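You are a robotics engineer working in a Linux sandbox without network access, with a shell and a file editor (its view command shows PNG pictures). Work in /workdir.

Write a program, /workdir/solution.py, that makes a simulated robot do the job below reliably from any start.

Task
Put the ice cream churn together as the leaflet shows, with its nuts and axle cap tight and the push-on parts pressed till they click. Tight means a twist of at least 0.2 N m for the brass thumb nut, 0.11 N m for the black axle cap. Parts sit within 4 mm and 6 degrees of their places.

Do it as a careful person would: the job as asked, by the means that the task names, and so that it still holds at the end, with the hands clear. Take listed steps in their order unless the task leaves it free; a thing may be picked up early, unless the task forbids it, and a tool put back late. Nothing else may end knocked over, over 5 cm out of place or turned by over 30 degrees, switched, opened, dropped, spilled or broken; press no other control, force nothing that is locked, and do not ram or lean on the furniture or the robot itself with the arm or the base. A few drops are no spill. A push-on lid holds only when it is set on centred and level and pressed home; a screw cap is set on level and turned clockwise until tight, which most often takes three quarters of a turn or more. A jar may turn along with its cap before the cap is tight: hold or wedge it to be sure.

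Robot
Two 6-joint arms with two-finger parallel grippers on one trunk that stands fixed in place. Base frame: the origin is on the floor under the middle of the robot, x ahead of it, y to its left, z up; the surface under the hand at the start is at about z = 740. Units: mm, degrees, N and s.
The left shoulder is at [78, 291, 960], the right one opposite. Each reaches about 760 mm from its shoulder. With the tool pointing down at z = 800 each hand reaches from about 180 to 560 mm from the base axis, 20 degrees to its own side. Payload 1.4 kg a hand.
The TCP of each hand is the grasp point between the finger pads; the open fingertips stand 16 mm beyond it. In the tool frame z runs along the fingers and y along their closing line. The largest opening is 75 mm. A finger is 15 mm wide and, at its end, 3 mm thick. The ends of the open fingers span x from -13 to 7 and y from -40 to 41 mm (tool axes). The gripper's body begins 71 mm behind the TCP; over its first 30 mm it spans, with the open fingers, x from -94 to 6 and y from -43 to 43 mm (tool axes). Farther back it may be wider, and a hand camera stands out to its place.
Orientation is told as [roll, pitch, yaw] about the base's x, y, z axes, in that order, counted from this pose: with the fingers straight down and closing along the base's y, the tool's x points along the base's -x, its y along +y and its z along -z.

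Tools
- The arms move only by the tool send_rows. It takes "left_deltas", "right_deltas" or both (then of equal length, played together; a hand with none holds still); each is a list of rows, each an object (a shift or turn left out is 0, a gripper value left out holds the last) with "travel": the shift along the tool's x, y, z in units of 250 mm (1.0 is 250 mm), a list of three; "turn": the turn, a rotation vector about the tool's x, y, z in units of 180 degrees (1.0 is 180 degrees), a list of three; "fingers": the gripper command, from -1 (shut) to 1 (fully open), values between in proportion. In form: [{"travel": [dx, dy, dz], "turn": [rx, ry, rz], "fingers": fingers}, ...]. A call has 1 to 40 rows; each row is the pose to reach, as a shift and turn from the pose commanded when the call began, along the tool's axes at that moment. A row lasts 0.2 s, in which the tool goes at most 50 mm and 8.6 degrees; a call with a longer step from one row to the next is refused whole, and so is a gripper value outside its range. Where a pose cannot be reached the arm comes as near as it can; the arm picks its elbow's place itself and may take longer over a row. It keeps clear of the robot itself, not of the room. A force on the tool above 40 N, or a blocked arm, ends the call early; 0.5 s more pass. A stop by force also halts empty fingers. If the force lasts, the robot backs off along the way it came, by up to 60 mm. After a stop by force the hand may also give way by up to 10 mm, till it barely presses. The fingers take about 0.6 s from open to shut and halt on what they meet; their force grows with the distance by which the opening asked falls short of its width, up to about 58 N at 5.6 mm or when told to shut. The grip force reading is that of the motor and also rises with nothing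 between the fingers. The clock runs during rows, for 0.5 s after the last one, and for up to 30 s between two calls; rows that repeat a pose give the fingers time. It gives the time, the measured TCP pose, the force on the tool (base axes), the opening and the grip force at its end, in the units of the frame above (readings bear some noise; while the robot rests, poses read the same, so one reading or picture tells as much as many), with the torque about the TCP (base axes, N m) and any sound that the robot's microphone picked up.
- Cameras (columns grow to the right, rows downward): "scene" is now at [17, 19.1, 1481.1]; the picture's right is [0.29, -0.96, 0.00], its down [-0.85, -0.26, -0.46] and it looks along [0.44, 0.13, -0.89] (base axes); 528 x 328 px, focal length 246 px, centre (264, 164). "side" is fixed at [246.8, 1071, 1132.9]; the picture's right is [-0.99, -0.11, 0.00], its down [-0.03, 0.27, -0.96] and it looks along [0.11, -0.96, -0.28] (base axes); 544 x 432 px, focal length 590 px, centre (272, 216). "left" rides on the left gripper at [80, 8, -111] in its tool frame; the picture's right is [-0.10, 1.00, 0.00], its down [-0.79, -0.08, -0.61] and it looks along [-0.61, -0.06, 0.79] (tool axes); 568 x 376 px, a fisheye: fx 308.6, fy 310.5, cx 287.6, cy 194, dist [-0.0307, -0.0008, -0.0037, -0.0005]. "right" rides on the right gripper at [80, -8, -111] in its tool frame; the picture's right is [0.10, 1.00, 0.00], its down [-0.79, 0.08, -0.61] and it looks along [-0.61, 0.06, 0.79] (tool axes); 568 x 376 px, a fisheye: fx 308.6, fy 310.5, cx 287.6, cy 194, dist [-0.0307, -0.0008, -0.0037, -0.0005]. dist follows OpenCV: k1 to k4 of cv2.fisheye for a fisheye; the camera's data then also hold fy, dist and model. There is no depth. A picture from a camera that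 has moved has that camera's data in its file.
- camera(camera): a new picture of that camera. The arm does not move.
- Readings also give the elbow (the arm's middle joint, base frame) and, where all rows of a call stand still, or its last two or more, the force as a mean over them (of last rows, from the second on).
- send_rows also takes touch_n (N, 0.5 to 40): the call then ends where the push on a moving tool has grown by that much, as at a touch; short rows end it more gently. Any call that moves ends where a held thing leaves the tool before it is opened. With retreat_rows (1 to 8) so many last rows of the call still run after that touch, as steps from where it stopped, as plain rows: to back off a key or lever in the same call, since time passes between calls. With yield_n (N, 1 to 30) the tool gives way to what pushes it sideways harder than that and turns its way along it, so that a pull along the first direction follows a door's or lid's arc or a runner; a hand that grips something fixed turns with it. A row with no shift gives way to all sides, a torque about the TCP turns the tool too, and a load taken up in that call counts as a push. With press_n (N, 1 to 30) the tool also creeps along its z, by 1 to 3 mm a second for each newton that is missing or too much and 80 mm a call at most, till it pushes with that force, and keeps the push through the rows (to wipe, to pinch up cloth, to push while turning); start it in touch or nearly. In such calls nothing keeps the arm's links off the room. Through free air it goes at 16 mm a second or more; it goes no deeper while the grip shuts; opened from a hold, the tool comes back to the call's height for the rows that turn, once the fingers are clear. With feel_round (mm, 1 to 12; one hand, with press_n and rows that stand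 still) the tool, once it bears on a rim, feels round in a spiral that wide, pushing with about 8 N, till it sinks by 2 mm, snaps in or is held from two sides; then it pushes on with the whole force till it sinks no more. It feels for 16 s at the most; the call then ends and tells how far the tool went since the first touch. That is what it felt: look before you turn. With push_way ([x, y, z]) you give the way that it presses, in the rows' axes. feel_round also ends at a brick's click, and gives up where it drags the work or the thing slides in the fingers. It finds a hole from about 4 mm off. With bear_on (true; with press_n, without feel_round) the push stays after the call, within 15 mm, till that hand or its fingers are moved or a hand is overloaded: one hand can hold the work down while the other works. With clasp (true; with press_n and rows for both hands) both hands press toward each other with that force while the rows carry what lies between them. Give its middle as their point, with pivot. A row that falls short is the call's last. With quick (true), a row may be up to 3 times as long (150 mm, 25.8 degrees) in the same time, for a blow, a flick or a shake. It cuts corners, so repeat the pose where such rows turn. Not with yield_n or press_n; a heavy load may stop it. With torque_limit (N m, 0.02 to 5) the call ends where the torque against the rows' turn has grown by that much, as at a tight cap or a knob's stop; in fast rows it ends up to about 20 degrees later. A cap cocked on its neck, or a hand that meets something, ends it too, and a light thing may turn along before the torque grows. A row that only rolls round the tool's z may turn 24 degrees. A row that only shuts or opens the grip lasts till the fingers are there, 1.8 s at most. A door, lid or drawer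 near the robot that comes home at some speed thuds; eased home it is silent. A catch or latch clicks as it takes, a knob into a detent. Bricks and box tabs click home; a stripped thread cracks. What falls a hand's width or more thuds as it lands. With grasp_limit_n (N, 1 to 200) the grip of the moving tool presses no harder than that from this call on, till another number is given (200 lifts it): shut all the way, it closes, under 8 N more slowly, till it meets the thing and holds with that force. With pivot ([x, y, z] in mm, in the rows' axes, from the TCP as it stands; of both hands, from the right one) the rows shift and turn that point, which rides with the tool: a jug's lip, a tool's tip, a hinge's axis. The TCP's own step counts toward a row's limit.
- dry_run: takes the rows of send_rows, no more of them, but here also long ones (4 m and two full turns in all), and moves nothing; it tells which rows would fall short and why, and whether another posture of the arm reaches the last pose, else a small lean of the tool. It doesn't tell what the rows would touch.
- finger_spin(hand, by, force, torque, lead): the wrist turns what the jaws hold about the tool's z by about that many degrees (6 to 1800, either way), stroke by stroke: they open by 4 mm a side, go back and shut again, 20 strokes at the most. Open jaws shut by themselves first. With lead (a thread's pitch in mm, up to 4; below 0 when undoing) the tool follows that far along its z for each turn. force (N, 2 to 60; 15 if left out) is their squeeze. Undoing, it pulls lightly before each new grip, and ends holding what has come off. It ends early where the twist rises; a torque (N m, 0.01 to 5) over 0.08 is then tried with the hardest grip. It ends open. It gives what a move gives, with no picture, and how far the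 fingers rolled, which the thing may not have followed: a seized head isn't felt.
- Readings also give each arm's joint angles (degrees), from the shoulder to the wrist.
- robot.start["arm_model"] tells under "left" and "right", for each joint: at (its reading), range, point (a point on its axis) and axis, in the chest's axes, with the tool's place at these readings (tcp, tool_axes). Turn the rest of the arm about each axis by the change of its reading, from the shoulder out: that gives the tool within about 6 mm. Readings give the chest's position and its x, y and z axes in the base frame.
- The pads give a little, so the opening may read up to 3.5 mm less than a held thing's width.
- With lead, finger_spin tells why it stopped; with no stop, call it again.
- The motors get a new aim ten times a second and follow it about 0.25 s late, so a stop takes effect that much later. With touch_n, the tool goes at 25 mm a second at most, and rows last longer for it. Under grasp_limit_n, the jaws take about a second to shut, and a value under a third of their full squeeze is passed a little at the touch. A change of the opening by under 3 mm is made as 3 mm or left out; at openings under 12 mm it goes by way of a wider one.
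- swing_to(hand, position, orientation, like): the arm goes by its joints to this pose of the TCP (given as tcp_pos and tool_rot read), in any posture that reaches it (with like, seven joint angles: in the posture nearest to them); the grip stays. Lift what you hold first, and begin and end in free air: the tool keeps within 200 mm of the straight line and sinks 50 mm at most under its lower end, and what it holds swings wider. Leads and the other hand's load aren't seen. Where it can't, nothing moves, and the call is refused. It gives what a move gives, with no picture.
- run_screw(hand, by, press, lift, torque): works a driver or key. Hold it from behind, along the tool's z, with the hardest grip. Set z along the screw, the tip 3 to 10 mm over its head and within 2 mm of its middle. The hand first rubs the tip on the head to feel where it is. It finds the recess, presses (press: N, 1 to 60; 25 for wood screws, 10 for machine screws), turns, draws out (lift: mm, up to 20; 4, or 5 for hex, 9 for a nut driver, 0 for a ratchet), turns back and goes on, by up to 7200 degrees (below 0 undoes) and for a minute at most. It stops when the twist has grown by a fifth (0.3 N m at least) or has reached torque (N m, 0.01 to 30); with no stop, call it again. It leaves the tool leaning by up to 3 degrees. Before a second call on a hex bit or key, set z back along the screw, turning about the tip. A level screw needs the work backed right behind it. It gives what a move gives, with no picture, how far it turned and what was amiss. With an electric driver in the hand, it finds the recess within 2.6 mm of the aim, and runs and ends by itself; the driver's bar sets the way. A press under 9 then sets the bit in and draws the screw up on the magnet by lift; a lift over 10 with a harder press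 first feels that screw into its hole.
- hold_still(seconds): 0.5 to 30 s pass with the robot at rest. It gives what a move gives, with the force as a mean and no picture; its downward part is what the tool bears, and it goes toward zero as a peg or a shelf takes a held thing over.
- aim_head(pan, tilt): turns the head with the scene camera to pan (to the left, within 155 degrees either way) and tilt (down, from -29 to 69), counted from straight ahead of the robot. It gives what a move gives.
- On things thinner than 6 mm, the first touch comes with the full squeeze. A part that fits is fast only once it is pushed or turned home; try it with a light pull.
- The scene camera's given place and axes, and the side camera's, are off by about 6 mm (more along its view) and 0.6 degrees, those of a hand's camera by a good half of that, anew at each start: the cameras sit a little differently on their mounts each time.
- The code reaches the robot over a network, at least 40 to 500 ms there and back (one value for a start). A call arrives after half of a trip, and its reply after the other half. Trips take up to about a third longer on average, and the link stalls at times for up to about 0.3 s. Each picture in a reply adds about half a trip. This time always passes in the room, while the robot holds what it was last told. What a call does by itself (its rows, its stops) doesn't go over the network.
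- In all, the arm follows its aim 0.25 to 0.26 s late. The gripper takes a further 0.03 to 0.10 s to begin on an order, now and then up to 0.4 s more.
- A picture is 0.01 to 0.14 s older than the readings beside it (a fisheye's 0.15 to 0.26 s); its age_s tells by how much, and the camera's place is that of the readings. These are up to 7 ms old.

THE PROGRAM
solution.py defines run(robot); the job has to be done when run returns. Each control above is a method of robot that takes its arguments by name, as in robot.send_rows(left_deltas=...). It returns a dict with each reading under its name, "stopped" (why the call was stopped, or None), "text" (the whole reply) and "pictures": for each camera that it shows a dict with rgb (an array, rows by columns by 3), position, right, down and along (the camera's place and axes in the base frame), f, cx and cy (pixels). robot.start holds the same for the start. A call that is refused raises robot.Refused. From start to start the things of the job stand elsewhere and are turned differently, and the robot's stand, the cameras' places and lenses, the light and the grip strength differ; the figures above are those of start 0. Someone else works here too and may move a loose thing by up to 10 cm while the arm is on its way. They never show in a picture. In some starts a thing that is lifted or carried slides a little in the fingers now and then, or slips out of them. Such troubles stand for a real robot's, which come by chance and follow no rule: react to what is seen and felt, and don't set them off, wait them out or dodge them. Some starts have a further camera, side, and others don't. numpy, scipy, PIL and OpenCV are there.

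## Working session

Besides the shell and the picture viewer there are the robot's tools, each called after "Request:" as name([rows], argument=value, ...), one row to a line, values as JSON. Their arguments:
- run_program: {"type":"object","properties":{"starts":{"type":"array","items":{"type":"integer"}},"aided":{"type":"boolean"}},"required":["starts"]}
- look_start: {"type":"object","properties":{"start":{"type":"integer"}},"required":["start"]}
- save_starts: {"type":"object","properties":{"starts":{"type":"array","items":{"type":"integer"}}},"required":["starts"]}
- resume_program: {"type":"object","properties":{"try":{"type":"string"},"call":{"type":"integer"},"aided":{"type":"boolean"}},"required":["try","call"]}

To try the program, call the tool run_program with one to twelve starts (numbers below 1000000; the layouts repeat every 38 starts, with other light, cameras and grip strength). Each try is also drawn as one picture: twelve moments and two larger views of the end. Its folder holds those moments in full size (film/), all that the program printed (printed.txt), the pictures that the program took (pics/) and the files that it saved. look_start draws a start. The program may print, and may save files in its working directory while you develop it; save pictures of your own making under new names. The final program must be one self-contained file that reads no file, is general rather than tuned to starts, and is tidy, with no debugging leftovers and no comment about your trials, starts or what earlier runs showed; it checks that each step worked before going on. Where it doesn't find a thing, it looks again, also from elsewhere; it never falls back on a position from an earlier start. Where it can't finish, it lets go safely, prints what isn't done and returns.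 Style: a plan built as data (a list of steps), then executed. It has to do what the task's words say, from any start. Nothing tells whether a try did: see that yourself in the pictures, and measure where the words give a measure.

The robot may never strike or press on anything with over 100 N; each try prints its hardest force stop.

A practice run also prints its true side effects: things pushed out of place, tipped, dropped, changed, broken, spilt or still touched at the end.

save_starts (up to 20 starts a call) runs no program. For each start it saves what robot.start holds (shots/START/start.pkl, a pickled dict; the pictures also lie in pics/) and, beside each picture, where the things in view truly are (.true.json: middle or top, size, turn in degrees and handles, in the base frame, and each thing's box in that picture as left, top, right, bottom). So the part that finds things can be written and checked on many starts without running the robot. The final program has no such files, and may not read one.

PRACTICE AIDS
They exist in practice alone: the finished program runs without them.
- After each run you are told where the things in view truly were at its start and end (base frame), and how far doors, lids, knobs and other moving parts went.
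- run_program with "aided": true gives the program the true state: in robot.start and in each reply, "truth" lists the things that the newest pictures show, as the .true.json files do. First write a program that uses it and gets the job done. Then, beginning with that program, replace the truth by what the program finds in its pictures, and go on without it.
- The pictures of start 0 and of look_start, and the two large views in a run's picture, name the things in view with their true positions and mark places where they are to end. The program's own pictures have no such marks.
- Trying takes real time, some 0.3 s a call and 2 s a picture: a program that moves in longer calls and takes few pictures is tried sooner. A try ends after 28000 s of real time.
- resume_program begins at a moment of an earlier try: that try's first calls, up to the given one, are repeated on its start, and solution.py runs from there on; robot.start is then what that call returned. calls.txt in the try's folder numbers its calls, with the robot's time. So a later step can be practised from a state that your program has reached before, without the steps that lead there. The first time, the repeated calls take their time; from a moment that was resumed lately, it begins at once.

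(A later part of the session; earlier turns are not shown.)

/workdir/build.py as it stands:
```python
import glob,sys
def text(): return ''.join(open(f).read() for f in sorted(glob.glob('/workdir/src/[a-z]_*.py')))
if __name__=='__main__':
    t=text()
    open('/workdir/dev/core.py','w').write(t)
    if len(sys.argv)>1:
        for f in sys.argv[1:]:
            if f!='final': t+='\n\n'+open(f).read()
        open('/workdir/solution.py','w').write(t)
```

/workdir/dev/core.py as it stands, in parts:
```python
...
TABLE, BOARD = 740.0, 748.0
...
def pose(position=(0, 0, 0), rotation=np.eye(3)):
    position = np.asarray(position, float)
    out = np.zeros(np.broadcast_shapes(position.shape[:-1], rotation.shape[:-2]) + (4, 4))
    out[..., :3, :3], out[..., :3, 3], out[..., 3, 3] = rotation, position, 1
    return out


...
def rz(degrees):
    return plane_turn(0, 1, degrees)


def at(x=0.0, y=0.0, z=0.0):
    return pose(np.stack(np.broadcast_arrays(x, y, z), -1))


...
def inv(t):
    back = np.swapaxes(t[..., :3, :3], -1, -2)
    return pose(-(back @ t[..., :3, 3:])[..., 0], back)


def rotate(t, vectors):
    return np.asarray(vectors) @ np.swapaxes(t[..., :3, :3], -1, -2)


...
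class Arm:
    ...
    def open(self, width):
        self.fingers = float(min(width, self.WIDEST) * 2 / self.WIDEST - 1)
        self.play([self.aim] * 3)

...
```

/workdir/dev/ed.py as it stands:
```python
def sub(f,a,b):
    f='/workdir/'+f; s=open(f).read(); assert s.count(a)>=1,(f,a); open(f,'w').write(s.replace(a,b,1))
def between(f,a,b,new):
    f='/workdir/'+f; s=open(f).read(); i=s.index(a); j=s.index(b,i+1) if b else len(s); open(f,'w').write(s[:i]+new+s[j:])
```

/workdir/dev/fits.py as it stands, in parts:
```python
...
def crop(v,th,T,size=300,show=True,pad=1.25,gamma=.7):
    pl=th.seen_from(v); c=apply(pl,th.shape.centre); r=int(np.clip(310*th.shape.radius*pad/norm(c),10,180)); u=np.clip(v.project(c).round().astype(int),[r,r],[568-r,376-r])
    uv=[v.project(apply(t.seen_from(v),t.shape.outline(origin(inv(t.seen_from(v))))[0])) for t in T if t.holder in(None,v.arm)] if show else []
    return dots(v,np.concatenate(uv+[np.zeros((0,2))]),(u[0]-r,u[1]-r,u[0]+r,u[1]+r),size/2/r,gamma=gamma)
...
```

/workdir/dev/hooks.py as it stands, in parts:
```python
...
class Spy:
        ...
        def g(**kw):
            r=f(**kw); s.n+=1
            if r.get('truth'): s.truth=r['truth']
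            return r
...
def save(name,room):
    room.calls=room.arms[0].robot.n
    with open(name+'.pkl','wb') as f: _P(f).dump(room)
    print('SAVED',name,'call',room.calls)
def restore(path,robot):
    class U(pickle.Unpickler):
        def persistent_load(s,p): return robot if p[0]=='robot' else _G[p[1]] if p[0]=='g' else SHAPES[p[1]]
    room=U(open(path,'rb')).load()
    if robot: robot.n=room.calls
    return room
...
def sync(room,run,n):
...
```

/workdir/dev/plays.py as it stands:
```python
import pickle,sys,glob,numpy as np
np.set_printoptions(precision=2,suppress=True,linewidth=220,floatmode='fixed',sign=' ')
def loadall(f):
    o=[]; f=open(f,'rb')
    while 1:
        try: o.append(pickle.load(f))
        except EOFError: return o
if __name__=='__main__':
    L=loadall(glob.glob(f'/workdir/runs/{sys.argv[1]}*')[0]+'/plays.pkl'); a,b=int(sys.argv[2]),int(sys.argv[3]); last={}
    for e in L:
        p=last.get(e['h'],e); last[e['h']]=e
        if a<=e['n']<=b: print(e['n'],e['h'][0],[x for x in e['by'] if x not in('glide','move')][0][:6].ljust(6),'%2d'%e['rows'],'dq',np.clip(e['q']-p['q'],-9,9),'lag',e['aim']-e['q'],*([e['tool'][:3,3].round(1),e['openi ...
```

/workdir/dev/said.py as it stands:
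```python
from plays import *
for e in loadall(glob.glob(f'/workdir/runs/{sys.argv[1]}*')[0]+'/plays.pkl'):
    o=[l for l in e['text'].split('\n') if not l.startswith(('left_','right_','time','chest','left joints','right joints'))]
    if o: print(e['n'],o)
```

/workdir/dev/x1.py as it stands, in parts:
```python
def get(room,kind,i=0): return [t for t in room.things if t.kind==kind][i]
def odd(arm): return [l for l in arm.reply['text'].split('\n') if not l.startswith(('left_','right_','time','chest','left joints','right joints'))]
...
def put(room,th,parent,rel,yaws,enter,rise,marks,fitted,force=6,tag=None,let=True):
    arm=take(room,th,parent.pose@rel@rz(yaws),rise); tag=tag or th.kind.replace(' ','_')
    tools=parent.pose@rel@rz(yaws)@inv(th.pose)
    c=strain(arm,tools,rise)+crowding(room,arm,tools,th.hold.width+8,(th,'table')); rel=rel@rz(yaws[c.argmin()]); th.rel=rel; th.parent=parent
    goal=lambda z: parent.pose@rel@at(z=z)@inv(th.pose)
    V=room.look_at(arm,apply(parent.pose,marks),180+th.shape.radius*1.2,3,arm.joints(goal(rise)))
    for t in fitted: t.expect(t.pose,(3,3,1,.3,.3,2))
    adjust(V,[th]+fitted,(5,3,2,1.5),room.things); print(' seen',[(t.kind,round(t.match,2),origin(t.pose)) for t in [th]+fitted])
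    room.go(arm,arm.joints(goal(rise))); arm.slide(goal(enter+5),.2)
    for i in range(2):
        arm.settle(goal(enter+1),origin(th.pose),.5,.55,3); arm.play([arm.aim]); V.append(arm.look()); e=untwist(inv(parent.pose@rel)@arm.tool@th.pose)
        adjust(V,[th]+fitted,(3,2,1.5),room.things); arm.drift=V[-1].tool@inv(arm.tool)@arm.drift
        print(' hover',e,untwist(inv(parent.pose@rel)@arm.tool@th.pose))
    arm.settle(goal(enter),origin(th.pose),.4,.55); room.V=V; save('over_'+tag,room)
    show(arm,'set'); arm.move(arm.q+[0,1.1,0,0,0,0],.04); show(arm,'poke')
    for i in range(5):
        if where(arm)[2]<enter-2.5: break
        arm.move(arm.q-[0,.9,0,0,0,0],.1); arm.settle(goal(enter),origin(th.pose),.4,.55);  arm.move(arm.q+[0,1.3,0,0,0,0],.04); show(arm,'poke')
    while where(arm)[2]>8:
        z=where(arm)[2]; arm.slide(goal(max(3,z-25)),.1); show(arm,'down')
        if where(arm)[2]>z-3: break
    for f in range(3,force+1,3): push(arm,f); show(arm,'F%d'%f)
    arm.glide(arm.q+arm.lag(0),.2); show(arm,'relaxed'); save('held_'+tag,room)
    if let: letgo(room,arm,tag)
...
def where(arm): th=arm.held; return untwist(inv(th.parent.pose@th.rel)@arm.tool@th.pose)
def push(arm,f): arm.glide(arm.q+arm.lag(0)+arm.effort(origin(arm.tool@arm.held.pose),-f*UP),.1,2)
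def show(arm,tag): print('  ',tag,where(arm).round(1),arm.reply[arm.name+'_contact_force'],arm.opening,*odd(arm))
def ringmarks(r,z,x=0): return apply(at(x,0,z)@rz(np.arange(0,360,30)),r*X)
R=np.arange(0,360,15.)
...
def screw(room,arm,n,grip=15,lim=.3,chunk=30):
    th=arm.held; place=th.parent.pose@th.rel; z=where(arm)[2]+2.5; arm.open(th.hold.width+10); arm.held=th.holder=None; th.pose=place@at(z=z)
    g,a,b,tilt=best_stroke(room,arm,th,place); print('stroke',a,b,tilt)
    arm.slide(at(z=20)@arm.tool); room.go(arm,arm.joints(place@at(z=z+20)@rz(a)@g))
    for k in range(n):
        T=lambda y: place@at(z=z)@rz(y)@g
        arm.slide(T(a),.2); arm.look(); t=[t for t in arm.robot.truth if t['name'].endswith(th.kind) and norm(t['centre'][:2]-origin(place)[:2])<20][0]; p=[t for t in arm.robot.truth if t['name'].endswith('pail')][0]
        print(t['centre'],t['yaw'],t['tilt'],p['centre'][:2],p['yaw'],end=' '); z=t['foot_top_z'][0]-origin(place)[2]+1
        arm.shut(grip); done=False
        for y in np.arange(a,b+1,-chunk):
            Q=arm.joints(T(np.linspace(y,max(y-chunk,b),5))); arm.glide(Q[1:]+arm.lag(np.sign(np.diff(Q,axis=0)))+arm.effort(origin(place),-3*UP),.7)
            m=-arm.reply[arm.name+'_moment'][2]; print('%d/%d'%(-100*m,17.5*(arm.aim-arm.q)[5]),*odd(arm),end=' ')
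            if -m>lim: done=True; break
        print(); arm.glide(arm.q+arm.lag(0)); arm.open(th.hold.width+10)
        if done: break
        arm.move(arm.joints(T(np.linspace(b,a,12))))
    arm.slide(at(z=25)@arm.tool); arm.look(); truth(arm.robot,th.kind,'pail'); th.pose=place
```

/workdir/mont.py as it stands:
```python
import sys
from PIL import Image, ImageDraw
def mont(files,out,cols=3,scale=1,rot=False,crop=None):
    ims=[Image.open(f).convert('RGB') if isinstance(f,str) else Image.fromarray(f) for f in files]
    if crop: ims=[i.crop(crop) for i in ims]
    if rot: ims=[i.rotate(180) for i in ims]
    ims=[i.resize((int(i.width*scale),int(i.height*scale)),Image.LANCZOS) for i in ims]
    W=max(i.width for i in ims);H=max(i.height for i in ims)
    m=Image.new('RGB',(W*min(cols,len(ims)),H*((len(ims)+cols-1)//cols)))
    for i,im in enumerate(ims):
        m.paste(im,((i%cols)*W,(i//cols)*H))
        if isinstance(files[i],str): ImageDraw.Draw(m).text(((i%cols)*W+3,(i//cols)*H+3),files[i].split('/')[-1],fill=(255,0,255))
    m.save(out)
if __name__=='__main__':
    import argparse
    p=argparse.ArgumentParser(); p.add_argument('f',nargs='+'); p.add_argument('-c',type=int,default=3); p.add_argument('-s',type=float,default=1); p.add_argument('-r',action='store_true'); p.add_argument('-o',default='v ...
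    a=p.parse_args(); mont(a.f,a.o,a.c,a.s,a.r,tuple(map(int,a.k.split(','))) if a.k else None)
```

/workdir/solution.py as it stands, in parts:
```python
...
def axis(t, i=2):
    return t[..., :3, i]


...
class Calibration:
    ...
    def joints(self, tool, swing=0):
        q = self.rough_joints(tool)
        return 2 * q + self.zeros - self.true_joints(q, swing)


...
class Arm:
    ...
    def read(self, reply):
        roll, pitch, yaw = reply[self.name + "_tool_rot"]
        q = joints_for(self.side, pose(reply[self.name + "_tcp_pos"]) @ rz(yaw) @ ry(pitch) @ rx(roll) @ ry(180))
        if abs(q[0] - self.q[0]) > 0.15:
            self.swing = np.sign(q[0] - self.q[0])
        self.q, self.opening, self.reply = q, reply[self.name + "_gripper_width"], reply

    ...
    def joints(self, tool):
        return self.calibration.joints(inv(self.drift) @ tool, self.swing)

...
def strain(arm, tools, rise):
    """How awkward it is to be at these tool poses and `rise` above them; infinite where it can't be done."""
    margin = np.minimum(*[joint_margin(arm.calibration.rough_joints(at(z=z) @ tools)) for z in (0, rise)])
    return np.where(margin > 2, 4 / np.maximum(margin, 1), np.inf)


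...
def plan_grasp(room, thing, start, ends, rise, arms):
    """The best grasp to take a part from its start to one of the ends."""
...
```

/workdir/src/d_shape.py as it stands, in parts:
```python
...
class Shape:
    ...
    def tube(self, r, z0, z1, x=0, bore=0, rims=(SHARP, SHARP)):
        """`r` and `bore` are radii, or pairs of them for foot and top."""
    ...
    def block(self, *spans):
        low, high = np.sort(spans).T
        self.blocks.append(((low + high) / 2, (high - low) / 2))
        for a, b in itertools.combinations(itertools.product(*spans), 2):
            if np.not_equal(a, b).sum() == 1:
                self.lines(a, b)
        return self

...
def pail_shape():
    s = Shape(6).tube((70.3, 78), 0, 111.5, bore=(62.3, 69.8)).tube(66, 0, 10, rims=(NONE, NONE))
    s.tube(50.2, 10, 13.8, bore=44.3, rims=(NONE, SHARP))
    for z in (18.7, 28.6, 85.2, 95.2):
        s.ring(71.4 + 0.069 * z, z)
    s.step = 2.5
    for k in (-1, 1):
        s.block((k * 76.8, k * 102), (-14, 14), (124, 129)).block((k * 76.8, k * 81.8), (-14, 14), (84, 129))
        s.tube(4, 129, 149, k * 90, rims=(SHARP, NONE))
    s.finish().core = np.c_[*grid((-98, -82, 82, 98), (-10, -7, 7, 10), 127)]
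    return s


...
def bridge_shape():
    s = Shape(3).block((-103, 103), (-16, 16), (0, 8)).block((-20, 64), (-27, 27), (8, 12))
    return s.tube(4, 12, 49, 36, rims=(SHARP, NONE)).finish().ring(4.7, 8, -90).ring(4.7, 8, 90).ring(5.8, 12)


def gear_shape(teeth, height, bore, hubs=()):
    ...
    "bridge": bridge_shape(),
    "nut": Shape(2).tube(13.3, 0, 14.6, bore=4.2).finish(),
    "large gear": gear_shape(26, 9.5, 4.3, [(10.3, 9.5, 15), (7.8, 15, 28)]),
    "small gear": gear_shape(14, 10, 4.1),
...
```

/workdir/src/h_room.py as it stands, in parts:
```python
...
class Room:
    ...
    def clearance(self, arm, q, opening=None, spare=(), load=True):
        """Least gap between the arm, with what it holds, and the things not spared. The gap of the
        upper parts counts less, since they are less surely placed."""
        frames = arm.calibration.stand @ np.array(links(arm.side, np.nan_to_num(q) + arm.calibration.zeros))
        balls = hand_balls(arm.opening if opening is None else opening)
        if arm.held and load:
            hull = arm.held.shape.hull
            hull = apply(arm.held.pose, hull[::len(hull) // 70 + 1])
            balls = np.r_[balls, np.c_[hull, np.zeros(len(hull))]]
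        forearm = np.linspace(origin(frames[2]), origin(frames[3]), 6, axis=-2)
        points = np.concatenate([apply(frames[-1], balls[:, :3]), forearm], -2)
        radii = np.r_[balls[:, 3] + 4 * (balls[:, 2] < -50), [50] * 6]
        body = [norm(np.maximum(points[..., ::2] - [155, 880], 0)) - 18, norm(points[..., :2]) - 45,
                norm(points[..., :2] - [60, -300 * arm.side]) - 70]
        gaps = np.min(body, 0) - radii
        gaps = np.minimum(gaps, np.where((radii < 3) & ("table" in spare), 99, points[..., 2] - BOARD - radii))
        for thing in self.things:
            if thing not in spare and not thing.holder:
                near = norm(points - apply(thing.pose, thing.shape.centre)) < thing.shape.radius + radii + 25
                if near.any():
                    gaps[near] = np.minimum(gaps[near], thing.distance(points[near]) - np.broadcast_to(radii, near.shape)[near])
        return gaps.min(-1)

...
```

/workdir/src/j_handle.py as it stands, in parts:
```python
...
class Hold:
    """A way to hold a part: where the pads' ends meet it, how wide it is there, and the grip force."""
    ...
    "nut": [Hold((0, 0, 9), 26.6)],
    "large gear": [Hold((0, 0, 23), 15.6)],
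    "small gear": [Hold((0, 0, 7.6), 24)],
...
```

```bash
cd /workdir; cd dev; python3 - <<'E'
from ed import *
sub('src/d_shape.py','tube(13.3, 0, 14.6, bore=4.2)','tube(13.05, 0, 15, bore=4.2)')
sub('src/d_shape.py','(124, 129)).block((k * 76.8, k * 81.8), (-14, 14), (84, 129))','(125, 130)).block((k * 76.8, k * 81.8), (-14, 14), (85, 130))')
sub('src/d_shape.py','s.tube(4, 129, 149,','s.tube(4, 130, 150,')
sub('src/d_shape.py','0, 111.5,','0, 112.2,')
sub('src/d_shape.py','(18.7, 28.6, 85.2, 95.2)','(19.5, 29.5, 86, 96)')
sub('src/d_shape.py','s.tube(4, 12, 49, 36','s.tube(4, 12, 49.6, 36')
sub('dev/x1.py',"""    for f in range(3,force+1,3): push(arm,f); show(arm,'F%d'%f)
""","""    for f in range(3,force+1,3): push(arm,f); print('   F%d'%f,where(arm)[2].round(1),arm.reply[arm.name+'_contact_force'][2],*odd(arm),end='')
    print()
""")
E
cd ..; cat > dev/x2.py <<'E'
def run(robot):
    robot=Spy(robot); room=restore('/workdir/runs/020_start29/held_nut.pkl',robot); sync(room,'023_start29',547); arm=room.arms[1]
    pail,can,dasher,lid,bridge=[get(room,k) for k in ('pail','can','dasher','lid','bridge')]
    th=arm.held; place=th.parent.pose@th.rel; arm.held=th.holder=None; th.pose=place; arm.fingers=0.
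    D=pail.pose@rz(-2)@inv(pail.pose)
    for t in (pail,can,dasher,lid,bridge,th): t.pose=D@t.pose
    put(room,get(room,'small gear'),dasher,at(z=128),R,11,20,ringmarks(8,130),[pail,bridge,dasher],24)
    put(room,get(room,'large gear'),bridge,at(36,0,12),R,38,46,ringmarks(8,40,36),[pail,bridge],24)
    put(room,get(room,'cover'),bridge,at(22,0,8),R[:1],42,50,ringmarks(25,20,22),[pail,bridge],30)
E
python3 build.py dev/hooks.py dev/x1.py dev/x2.py
```

```text
(no output)
```

Request:
resume_program(try="023_start29", call=547, aided=true)

```text
start 29: the program crashed; ended at 1371 s after 78 calls; force stops 0; side effects: churn gear is still touched; picture: runs/024_start29/film.png
truly, at the start (base frame, mm): wooden churn pail middle [401.0, 6.0, 815.0], turned 128.0 degrees; cream can middle [488.0, 393.0, 798.0], turned -74.0 degrees; white dasher middle [522.0, 278.0, 817.0], turned -74.0 degrees; can lid middle [411.0, 308.0, 759.0], turned -74.0 degrees; green gear bridge middle [258.0, 271.0, 773.0], turned 115.0 degrees; large yellow gear middle [356.0, -224.0, 762.0], turned -92.0 degrees; brass thumb nut middle [255.0, -281.0, 755.0], turned -50.0 degrees; brass thumb nut middle [513.0, -399.0, 755.0], turned 68.0 degrees; small orange gear middle [276.0, -354.0, 753.0], turned -92.0 degrees; clear gear cover middle [356.0, -323.0, 757.0], turned -92.0 degrees; green crank middle [435.0, -248.0, 760.0], turned -2.0 degrees; black axle cap middle [444.0, -398.0, 756.0], turned -7.0 degrees; red crank grip middle [588.0, -237.0, 751.0], turned -90.0 degrees; blue gear board middle [379.0, -293.0, 745.0], turned -92.0 degrees; grey can board middle [419.0, 310.0, 747.0], turned -74.0 degrees
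truly, at the end (base frame, mm): wooden churn pail middle [400.0, 6.0, 815.0], turned 126.0 degrees; cream can middle [400.0, 6.0, 800.0], turned -130.0 degrees; can lid middle [400.0, 6.0, 855.0], turned 176.0 degrees; green gear bridge middle [399.0, 7.0, 895.0], turned 126.0 degrees; large yellow gear middle [357.0, -223.0, 762.0], turned -97.0 degrees; brass thumb nut middle [346.0, 79.0, 885.0], turned 179.0 degrees; brass thumb nut middle [513.0, -399.0, 755.0], turned 68.0 degrees; small orange gear middle [399.0, 5.0, 887.0], turned -94.0 degrees; clear gear cover middle [356.0, -323.0, 757.0], turned -92.0 degrees; green crank middle [435.0, -248.0, 760.0], turned -2.0 degrees; black axle cap middle [444.0, -398.0, 756.0], turned -7.0 degrees; red crank grip middle [588.0, -237.0, 751.0], turned -90.0 degrees; blue gear board middle [379.0, -293.0, 745.0], turned -92.0 degrees; grey can board middle [419.0, 310.0, 747.0], turned -74.0 degrees
## small gear 0.28 [ 276.9  -355.43  749.43] 0.6
 grasp right 2.1 0.0 [-20.  19. 139.  21.  91.  33.]
small gear opening 22.7 [-0.37  0.11 -0.22  0.1  -0.18 -0.25] [ 0.3   1.01 -0.22 -0.21  0.01 -0.25]
 in hand 0.23883699999081812 [-0.71  0.06 -0.01  0.3  -0.42  0.24]
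 seen [('small gear', 0.3, array([-1.04,  0.13, 16.75])), ('pail', 0.61, array([399.31,   6.81, 740.46])), ('bridge', 0.52, array([399.48,   7.78, 870.86])), ('dasher', 0.59, array([400.13,   5.62, 755.25]))]
 hover [ 0.13 -0.24 16.46  0.54 -0.15 -0.34] [-0.51 -0.25 16.42  0.52 -0.19 -0.63]
 hover [ 0.02  0.05 16.7   0.57 -0.36 -0.13] [ 0.08  0.31 17.19  0.3  -0.28 -0.38]
SAVED over_small_gear call 585
   set [ 0.5 -0.1 15.2  0.3 -0.4 -0.2] [0.8, -0.1, 0.2] 22.7
   poke [ 0.6  0.1  9.7  0.2  0.1 -0.2] [-0.9, -0.7, 0.6] 22.7
   poke [ 0.4  0.6  8.6  0.3  0.3 -0.2] [-1.6, -0.2, 2.0] 22.7
   poke [-0.4  0.5  6.   0.1  0.6 -0.2] [-1.0, -1.9, 0.0] 22.7
   F3 4.0 0.5   F6 0.9 5.2   F9 -0.9 9.9 heard: snap   F12 -1.3 10.2   F15 -1.9 15.1   F18 -2.3 16.9   F21 -3.4 20.1   F24 -4.9 23.5
   relaxed [-0.3 -0.1  0.6 -0.1  0.5 -0.1] [-1.0, -1.7, 0.4] 22.4
SAVED held_small_gear call 606
   T wooden churn pail [400.0, 6.0, 815.0] 126.0 0 [740.0, 890.0]
   T large yellow gear [356.0, -224.0, 762.0] -92.0 0 [748.0, 776.0]
   T small orange gear [399.0, 5.0, 887.0] -94.0 0 [882.0, 892.0]
SAVED small_gear call 610
## large gear 0.24 [ 356.42 -224.09  748.23] 1.1
 grasp right 1.4 15.0 [ 15.  23. 125.  29.  76. -79.]
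large gear opening 19.3 [ 0.94 -0.53 -0.23  0.06  0.37  0.05] [ 1.05 -0.9  -0.36  0.13  0.37 -0.05]
Traceback (most recent call last):
  File "solution.py", line 1443, in run
    put(room,get(room,'large gear'),bridge,at(36,0,12),R,38,46,ringmarks(8,40,36),[pail,bridge],24)
    ~~~^^^^^^^^^^^^^^^^^^^^^^^^^^^^^^^^^^^^^^^^^^^^^^^^^^^^^^^^^^^^^^^^^^^^^^^^^^^^^^^^^^^^^^^^^^^^
  File "solution.py", line 1376, in put
    arm=take(room,th,parent.pose@rel@rz(yaws),rise); tag=tag or th.kind.replace(' ','_')
  File "solution.py", line 1374, in take
    pick(room,th,g,V); return g.arm
    ~~~~^^^^^^^^^^^^^
  File "solution.py", line 1283, in pick
    raise Trouble(f"the fingers missed the {thing.kind}")
<run_path>.Trouble: the fingers missed the large gear
```

```bash
cd /workdir/dev; python3 fits.py 024 | tail -3; python3 fits.py 024 1 2 5:-1:3 7; ls ../runs/024_start29/film
```

```text
5 put [568, 570, 572, 578, 581] [('small gear', 0.32), ('pail', 0.64), ('bridge', 0.51), ('dasher', 0.61)]
6 inspect [613, 615, 617] [('large gear', 0.24)]
7 pick [613, 615, 617, 620] [('large gear', 0.26)]
00_1154s.png
01_1154s.png
02_1216s.png
03_1216s.png
04_1216s.png
05_1280s.png
06_1280s.png
07_1347s.png
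08_1347s.png
09_1347s.png
10_1371s.png
11_1371s.png
```

View /workdir/v/a.png

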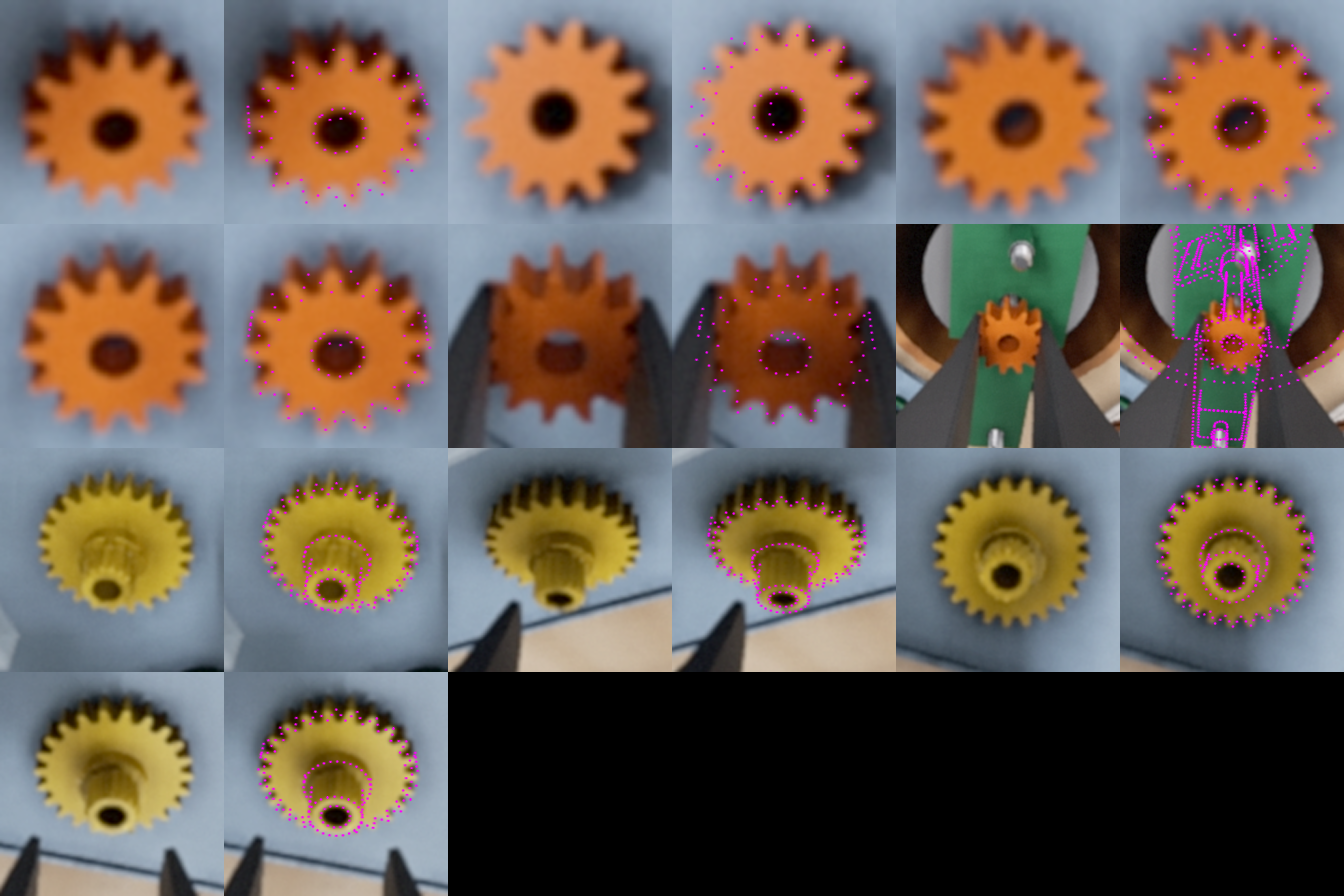

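```bash
cd /workdir; cd dev; python3 - <<'E'
from ed import *
sub('src/d_shape.py','gear_shape(26, 9.5, 4.3, [(10.3, 9.5, 15), (7.8, 15, 28)])','gear_shape(26, 10, 4.3, [(10.3, 10, 17), (7.5, 17, 28)])')
sub('src/j_handle.py','Hold((0, 0, 23), 15.6)','Hold((0, 0, 18), 20.6)')
E
cd ..; cat > dev/x2.py <<'E'
def run(robot):
    robot=Spy(robot); room=restore('/workdir/runs/024_start29/small_gear.pkl',robot); arm=room.arms[1]
    pail,can,dasher,lid,bridge=[get(room,k) for k in ('pail','can','dasher','lid','bridge')]
    put(room,get(room,'large gear'),bridge,at(36,0,12),R,38,46,ringmarks(8,40,36),[pail,bridge],24)
    put(room,get(room,'cover'),bridge,at(22,0,8),R[:1],42,50,ringmarks(25,20,22),[pail,bridge],30)
E
python3 build.py dev/hooks.py dev/x1.py dev/x2.py
```

```text
(no output)
```

Request:
resume_program(try="024_start29", call=610, aided=true)

```text
start 29: the program ran to its end; ended at 1583 s after 114 calls; force stops 0; side effects: none; picture: runs/025_start29/film.png
truly, at the start (base frame, mm): wooden churn pail middle [401.0, 6.0, 815.0], turned 128.0 degrees; cream can middle [488.0, 393.0, 798.0], turned -74.0 degrees; white dasher middle [522.0, 278.0, 817.0], turned -74.0 degrees; can lid middle [411.0, 308.0, 759.0], turned -74.0 degrees; green gear bridge middle [258.0, 271.0, 773.0], turned 115.0 degrees; large yellow gear middle [356.0, -224.0, 762.0], turned -92.0 degrees; brass thumb nut middle [255.0, -281.0, 755.0], turned -50.0 degrees; brass thumb nut middle [513.0, -399.0, 755.0], turned 68.0 degrees; small orange gear middle [276.0, -354.0, 753.0], turned -92.0 degrees; clear gear cover middle [356.0, -323.0, 757.0], turned -92.0 degrees; green crank middle [435.0, -248.0, 760.0], turned -2.0 degrees; black axle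 cap middle [444.0, -398.0, 756.0], turned -7.0 degrees; red crank grip middle [588.0, -237.0, 751.0], turned -90.0 degrees; blue gear board middle [379.0, -293.0, 745.0], turned -92.0 degrees; grey can board middle [419.0, 310.0, 747.0], turned -74.0 degrees
truly, at the end (base frame, mm): wooden churn pail middle [400.0, 6.0, 815.0], turned 126.0 degrees; cream can middle [400.0, 6.0, 800.0], turned -130.0 degrees; white dasher middle [399.0, 5.0, 823.0], turned -114.0 degrees; can lid middle [400.0, 6.0, 855.0], turned 176.0 degrees; green gear bridge middle [399.0, 7.0, 895.0], turned 126.0 degrees; large yellow gear middle [378.0, 36.0, 896.0], turned -148.0 degrees; brass thumb nut middle [346.0, 79.0, 885.0], turned 179.0 degrees; brass thumb nut middle [513.0, -399.0, 755.0], turned 68.0 degrees; small orange gear middle [399.0, 5.0, 887.0], turned -94.0 degrees; clear gear cover middle [386.0, 25.0, 888.0], turned 126.0 degrees; green crank middle [435.0, -248.0, 760.0], turned -2.0 degrees; black axle cap middle [444.0, -398.0, 756.0], turned -7.0 degrees; red crank grip middle [588.0, -237.0, 751.0], turned -90.0 degrees; churn leaflet middle [711.0, 70.0, 873.0], turned -89.0 degrees; grey can board middle [419.0, 310.0, 747.0], turned -74.0 degrees; blue gear board middle [379.0, -293.0, 745.0], turned -92.0 degrees
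0.29 [ 356.63 -225.14  748.4 ] 1.5
 grasp right 1.4 15.0 [ 15.  24. 126.  27.  77. -76.]
large gear opening 19.6 [ 1.71 -0.2  -0.83  0.17  0.24  0.21] [ 0.3  -1.45 -0.58  0.28 -0.25  0.21]
 in hand 0.29286465569016495 [-0.22  0.09  1.09 -0.36 -0.71  0.45]
 seen [('large gear', 0.24, array([ 1.4 ,  0.23, 29.9 ])), ('pail', 0.6, array([399.51,   6.05, 740.1 ])), ('bridge', 0.41, array([399.47,   7.42, 870.45]))]
 hover [ 0.05  0.37 43.04  0.58  0.13 -0.04] [-0.42  0.79 42.75  0.04  0.49 -0.42]
 hover [-0.23  1.63 43.88  0.76  0.51  0.05] [-0.24  1.6  43.32  0.42  0.54 -0.19]
SAVED over_large_gear call 649
   set [-0.2  0.6 42.4  0.6  0.5 -0.3] [1.9, 3.0, 1.2] 19.6
   poke [-0.4 -0.1 31.  -0.6  0.5 -0.2] [-1.8, -1.7, -0.3] 19.6
   down [-0.3  2.2  7.6  0.5 -0.3  0.1] [4.5, 4.0, 1.5] 19.6
   F3 5.7 0.0   F6 4.6 2.6   F9 -3.1 3.4   F12 -4.7 9.7   F15 -5.3 12.4   F18 -6.0 15.9   F21 -6.5 19.2   F24 -8.1 21.6
   relaxed [ 0.6  2.  -2.9  0.1  0.   0.1] [-0.3, -1.6, 0.6] 19.6
SAVED held_large_gear call 660
   T wooden churn pail [400.0, 6.0, 815.0] 126.0 0 [740.0, 890.0]
   T large yellow gear [378.0, 36.0, 896.0] -148.0 0 [882.0, 910.0]
   T small orange gear [399.0, 5.0, 887.0] -94.0 0 [882.0, 892.0]
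SAVED large_gear call 664
## cover 0.37 [ 356.59 -323.68  747.73] 1.8
 grasp right 1.6 10.0 [ 10.  27. 129.  24. 100. -76.]
cover opening 59.9 [-0.22  0.02 -0.8   0.1  -0.01 -0.03] [ 0.61  1.13 -0.81 -0.2   0.08  0.07]
 in hand 0.2866512444510461 [-1.23  0.3  -0.75  0.8   0.33 -0.02]
 seen [('cover', 0.36, array([-3.37,  0.41, 20.16])), ('pail', 0.51, array([399.48,   6.09, 740.35])), ('bridge', 0.32, array([399.59,   7.45, 870.93]))]
 hover [-0.54 -1.14 46.1  -0.4  -0.23 -0.12] [ 0.58 -0.26 46.28 -0.3  -0.28 -0.05]
 hover [ 0.5  -1.21 45.84 -0.67 -0.27 -0.02] [ 0.75 -1.51 45.8  -0.58 -0.19 -0.02]
SAVED over_cover call 706
   set [ 0.2 -1.4 47.8 -0.8 -0.1 -0.1] [-3.5, -1.9, -1.7] 59.6
   poke [ 0.3 -0.2 37.2  0.6 -0.  -0.1] [-3.2, -1.6, -0.2] 59.6
   down [ 1.2  0.3 15.5 -0.1  0.2  0.3] [3.3, 2.2, 0.1] 59.6
   down [1.6 1.3 3.2 0.3 0.2 0. ] [-0.3, 0.0, 0.7] 59.6
   F3 0.5 1.7   F6 -0.8 5.6   F9 -1.6 8.7   F12 -2.5 12.3   F15 -4.1 12.5 heard: snap   F18 -4.7 16.2   F21 -5.6 19.9   F24 -6.8 21.5   F27 -8.0 24.8   F30 -12.6 26.1
   relaxed [-0.  -0.  -1.7 -0.1  0.1 -0.3] [-3.8, -1.9, 1.2] 59.6
SAVED held_cover call 720
   T wooden churn pail [400.0, 6.0, 815.0] 126.0 0 [740.0, 890.0]
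   T clear gear cover [386.0, 25.0, 888.0] 126.0 0 [878.0, 897.0]
SAVED cover call 724
```

```bash
cd /workdir; python3 dev/said.py 025; python3 mont.py $(ls runs/007_start0/pics/*.png| grep -v 000_ | head -36) -c 6 -s 0.4 -r; ls runs/007_start0/pics/*.png | wc -l
```

```text
714 ['heard: snap']
12
```

View /workdir/v/a.png

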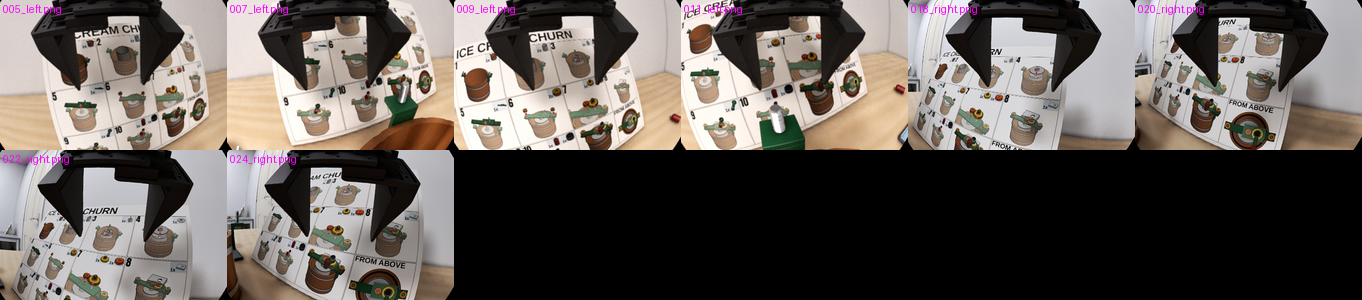

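```bash
cd /workdir; python3 - <<'E'
from PIL import Image
from mont import mont
import numpy as np
L=[('011_left',(60,170,300,376)),('007_left',(110,180,350,376)),('020_right',(130,170,370,376)),('024_right',(150,180,390,376))]
mont([np.array(Image.open(f'runs/007_start0/pics/{f}.png').convert('RGB').rotate(180).crop(b)) for f,b in L],'v/a.png',2,2.6)
E
```

```text
(no output)
```

View /workdir/v/a.png

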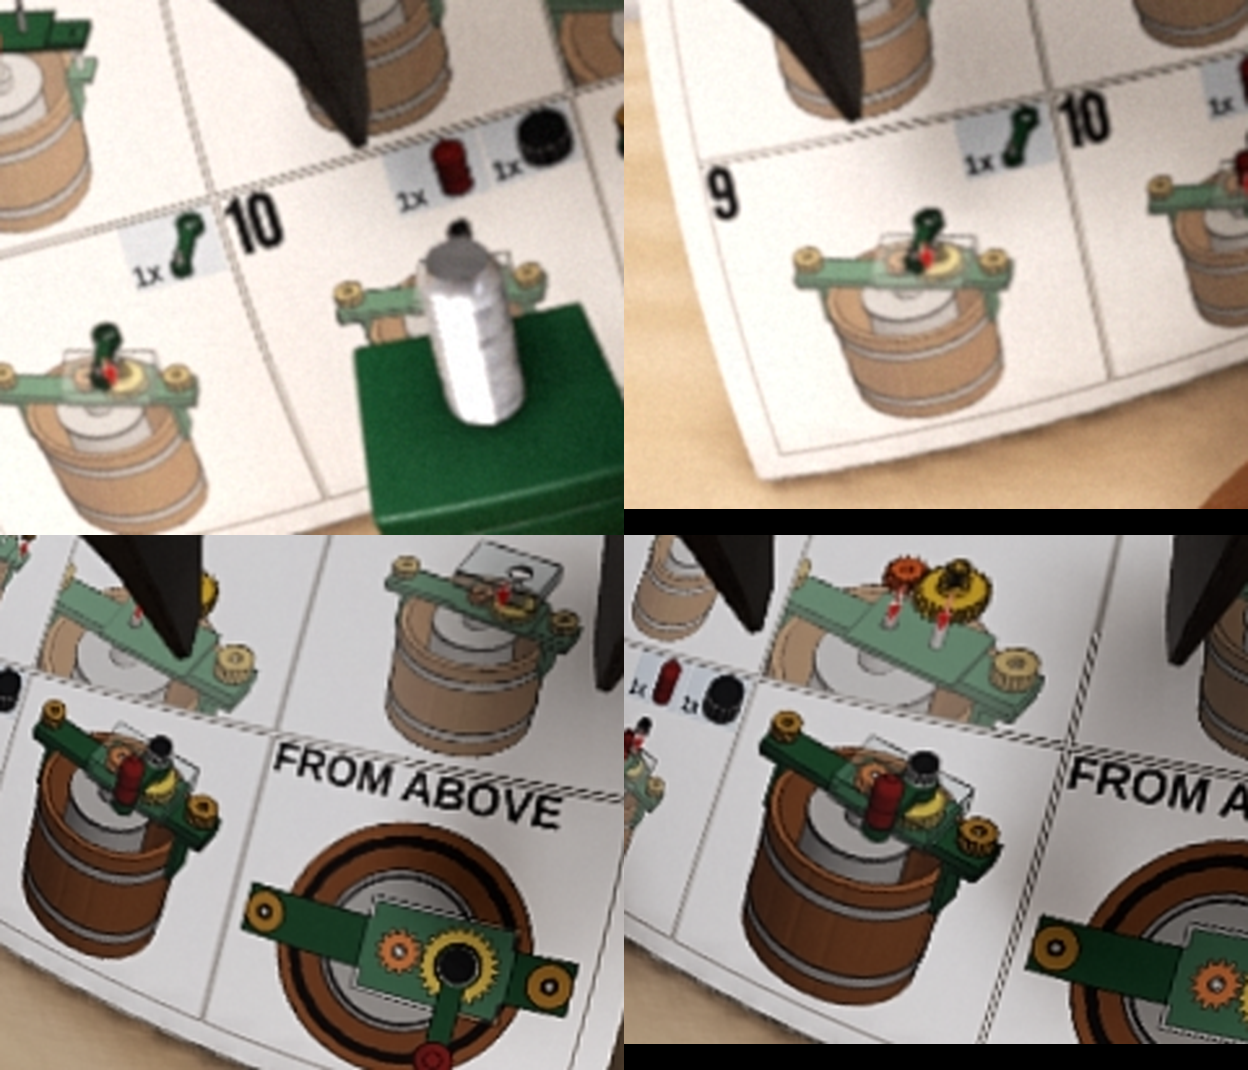

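```bash
cd /workdir; cd dev; python3 - <<'E'
from ed import *
sub('dev/x1.py',"z=where(arm)[2]+2.5;","z=where(arm)[2]+1;")
sub('dev/x1.py',"if t['name'].endswith(th.kind) and norm","if t['name'].endswith(th.kind) and norm")
E
cd ..; cat > dev/x2.py <<'E'
def run(robot):
    robot=Spy(robot); room=restore('/workdir/runs/025_start29/cover.pkl',robot); arm=room.arms[1]
    pail,can,dasher,lid,bridge,cover,gear=[get(room,k) for k in ('pail','can','dasher','lid','bridge','cover','large gear')]
    cover.pose=bridge.pose@at(22,0,8); gear.pose=bridge.pose@gear.rel
    put(room,get(room,'crank'),bridge,at(36,0,30),R[:1]-90,11,30,ringmarks(8,40,36),[pail,bridge,gear],24)
    put(room,get(room,'cap'),bridge,at(36,0,40),R,10,20,ringmarks(8,45,36),[pail,bridge,gear,get(room,'crank')],6,let=False)
    screw(room,arm,16,25,.2,20); save('cap',room)
E
python3 build.py dev/hooks.py dev/x1.py dev/x2.py
```

```text
(no output)
```

Request:
resume_program(try="025_start29", call=724, aided=true)

```text
start 29: the program ran to its end; ended at 2097 s after 243 calls; force stops 0; side effects: none; picture: runs/026_start29/film.png
truly, at the start (base frame, mm): wooden churn pail middle [401.0, 6.0, 815.0], turned 128.0 degrees; cream can middle [488.0, 393.0, 798.0], turned -74.0 degrees; white dasher middle [522.0, 278.0, 817.0], turned -74.0 degrees; can lid middle [411.0, 308.0, 759.0], turned -74.0 degrees; green gear bridge middle [258.0, 271.0, 773.0], turned 115.0 degrees; large yellow gear middle [356.0, -224.0, 762.0], turned -92.0 degrees; brass thumb nut middle [255.0, -281.0, 755.0], turned -50.0 degrees; brass thumb nut middle [513.0, -399.0, 755.0], turned 68.0 degrees; small orange gear middle [276.0, -354.0, 753.0], turned -92.0 degrees; clear gear cover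 middle [356.0, -323.0, 757.0], turned -92.0 degrees; green crank middle [435.0, -248.0, 760.0], turned -2.0 degrees; black axle cap middle [444.0, -398.0, 756.0], turned -7.0 degrees; red crank grip middle [588.0, -237.0, 751.0], turned -90.0 degrees; blue gear board middle [379.0, -293.0, 745.0], turned -92.0 degrees; grey can board middle [419.0, 310.0, 747.0], turned -74.0 degrees
truly, at the end (base frame, mm): wooden churn pail middle [399.0, 6.0, 815.0], turned 127.0 degrees; cream can middle [400.0, 6.0, 800.0], turned -130.0 degrees; can lid middle [399.0, 6.0, 855.0], turned 176.0 degrees; green gear bridge middle [399.0, 7.0, 895.0], turned 126.0 degrees; large yellow gear middle [378.0, 36.0, 896.0], turned -148.0 degrees; brass thumb nut middle [346.0, 78.0, 885.0], turned 179.0 degrees; brass thumb nut middle [513.0, -399.0, 755.0], turned 68.0 degrees; small orange gear middle [399.0, 5.0, 887.0], turned -94.0 degrees; clear gear cover middle [386.0, 25.0, 888.0], turned 126.0 degrees; green crank middle [400.0, 54.0, 910.0], turned 129.0 degrees; black axle cap middle [378.0, 36.0, 919.0], turned 90.0 degrees; red crank grip middle [588.0, -237.0, 751.0], turned -90.0 degrees; grey can board middle [419.0, 310.0, 747.0], turned -74.0 degrees; churn leaflet middle [711.0, 70.0, 873.0], turned -89.0 degrees; blue gear board middle [379.0, -293.0, 745.0], turned -92.0 degrees
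79 -0.67]
 hover [ 2.91  0.8  15.81  0.16 -0.91 -0.19] [ 2.89  0.72 15.29 -0.02 -1.19 -0.59]
SAVED over_crank call 768
   set [-0.7 -1.  15.6 -0.3 -0.3  0. ] [-2.8, -1.7, -2.4] 26.9
   poke [-0.9 -0.5  9.2 -0.4  0.4  0.1] [2.2, 2.2, 1.2] 26.9
   poke [ 0.2  0.8  5.6 -0.2  0.1  0.2] [-1.4, -0.8, 1.2] 26.9
   F3 2.4 0.8   F6 -1.6 6.7   F9 -2.5 7.0   F12 -3.4 11.3   F15 -3.8 14.1   F18 -5.3 15.5 heard: snap   F21 -6.0 21.6   F24 -6.6 22.6
   relaxed [ 0.2  1.6 -2.5  0.  -0.   0.2] [-2.6, -3.8, 0.3] 26.9
SAVED held_crank call 786
   T wooden churn pail [400.0, 6.0, 815.0] 126.0 0 [740.0, 890.0]
   T green crank [401.0, 54.0, 910.0] 129.0 2 [896.0, 924.0]
SAVED crank call 790
## cap 0.53 [ 444.87 -399.19  748.91] 0.6
 grasp right 1.5 5.0 [ -7.  45.  94.  43.  95. -70.]
cap opening 22.4 [-0.12  2.01 -2.18 -0.5   0.57 -0.3 ] [-0.81 -1.26 -0.53  0.2   0.49 -0.32]
 in hand 0.6389410074471769 [-0.81  0.19 -0.05 -0.36 -0.39 -0.06]
 seen [('cap', 0.73, array([-2.35,  0.33, 19.4 ])), ('pail', 0.6, array([399.18,   6.1 , 739.94])), ('bridge', 0.34, array([399.61,   6.73, 870.27])), ('large gear', 0.15, array([378.51,  36.75, 882.63])), ('crank', 0.4, array([377.98,  36.65, 899.36]))]
 hover [ 0.45 -0.54 14.67 -0.51 -0.29 -0.16] [ 1.48  0.17 14.62 -0.7  -0.54 -0.06]
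 hover [ 0.26  0.15 15.16 -0.41 -0.13 -0.12] [ 0.83  0.16 15.03 -0.5  -0.14 -0.07]
SAVED over_cap call 832
   set [ 0.7 -0.8 14.8 -0.7 -0.2  0.1] [-1.1, -0.2, -0.2] 22.4
   poke [0.2 0.6 5.2 0.3 0.4 0.1] [-1.9, -0.9, 0.7] 22.4
   F3 3.3 0.8   F6 0.9 4.7
   relaxed [ 1.4  1.1  1.9  0.8 -0.1  0.1] [-1.6, -2.9, -1.4] 22.4
SAVED held_cap call 836
stroke 50.0 -130.0 5
[378.0, 36.0, 923.0] 82.0 0 [400.0, 6.0] 127.0 5/10 6/12 1/12 8/9 9/6 5/5 6/10 4/8 3/6 
[378.0, 36.0, 922.0] -97.0 0 [400.0, 6.0] 127.0 5/11 4/11 7/10 8/12 5/9 5/7 4/8 5/9 5/8 
[378.0, 36.0, 922.0] 85.0 0 [400.0, 6.0] 127.0 9/11 5/14 5/9 4/11 7/8 2/11 8/7 6/11 5/14 
[378.0, 36.0, 921.0] -93.0 0 [400.0, 6.0] 127.0 5/14 8/8 6/10 5/12 6/11 4/9 8/8 7/10 4/9 
[378.0, 36.0, 921.0] 87.0 0 [400.0, 6.0] 127.0 8/13 5/13 0/13 6/11 4/9 2/9 3/14 5/6 4/4 
[378.0, 36.0, 920.0] -93.0 0 [400.0, 6.0] 127.0 6/11 3/13 5/11 7/9 1/8 6/10 5/9 7/16 4/6 
[378.0, 36.0, 920.0] 88.0 0 [399.0, 6.0] 127.0 5/9 5/10 3/11 6/10 4/9 7/9 8/7 4/6 4/6 
[378.0, 36.0, 919.0] -92.0 0 [399.0, 6.0] 127.0 8/5 7/10 8/9 7/13 7/10 3/13 9/8 8/9 21/22 
   T wooden churn pail [399.0, 6.0, 815.0] 127.0 0 [740.0, 890.0]
   T black axle cap [378.0, 36.0, 919.0] 90.0 0 [911.0, 927.0]
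SAVED cap call 967
```

```bash
cd /workdir; cat > dev/x2.py <<'E'
def run(robot):
    robot=Spy(robot); room=restore('/workdir/runs/026_start29/cap.pkl',robot); arm=room.arms[1]
    pail,crank,bridge,cap=[get(room,k) for k in ('pail','crank','bridge','cap')]
    put(room,get(room,'grip'),crank,at(60,0,10),R,15,24,ringmarks(8,20,60),[pail,bridge,crank],27)
E
python3 build.py dev/hooks.py dev/x1.py dev/x2.py;  cd dev; cat > t21.py <<'E'
exec(open('../solution.py').read())
room=restore('/workdir/runs/026_start29/cap.pkl',None)
b=get(room,'grip'); ends=get(room,'crank').pose@at(60,0,10)@rz(R); print(b.pose)
for arm in room.arms:
    t=time.time(); g=plan_grasp(room,b,b.pose,ends,24,[arm]); print(g.cost,time.time()-t)
    if g.arm: print(g.hold.point,arm.joints(b.pose@g.tool),arm.joints(ends@g.tool)[strain(arm,ends@g.tool,24)<9],axis(g.tool))
E
python3 t21.py
```

```text
[[  -0.08    0.13   -0.99  607.79]
 [  -0.98   -0.21    0.05 -238.5 ]
 [  -0.2     0.97    0.14  747.84]
 [   0.      0.      0.      1.  ]]
inf 0.004602193832397461
3.4399416963392278 0.037390947341918945
(0, 0, 23) [  9.86  47.12 100.35  -9.43 101.04   9.24] [[ 61.87  51.3   53.93  68.72 129.16 -96.65]
 [ 29.67  51.93  53.84  68.89  50.04  99.9 ]] [ 0.17 -0.62 -0.77]
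```

```bash
cd /workdir/dev; python3 - <<'E'
from ed import *
sub('src/h_room.py','np.where((radii < 3) & ("table" in spare), 99, points[..., 2] - BOARD - radii)','points[..., 2] - np.where((radii < 3) & ("table" in spare), TABLE, BOARD + radii)')
E
cd ..; python3 build.py dev/hooks.py dev/x1.py dev/x2.py; cd dev; python3 t21.py
```

```text
[[  -0.08    0.13   -0.99  607.79]
 [  -0.98   -0.21    0.05 -238.5 ]
 [  -0.2     0.97    0.14  747.84]
 [   0.      0.      0.      1.  ]]
inf 0.002242565155029297
4.032843353904976 0.0205080509185791
(0, 0, 23) [  9.86  47.12 100.35  -9.43 101.04   9.24] [[ 61.87  51.3   53.93  68.72 129.16 -96.65]
 [ 29.67  51.93  53.84  68.89  50.04  99.9 ]] [ 0.17 -0.62 -0.77]
```

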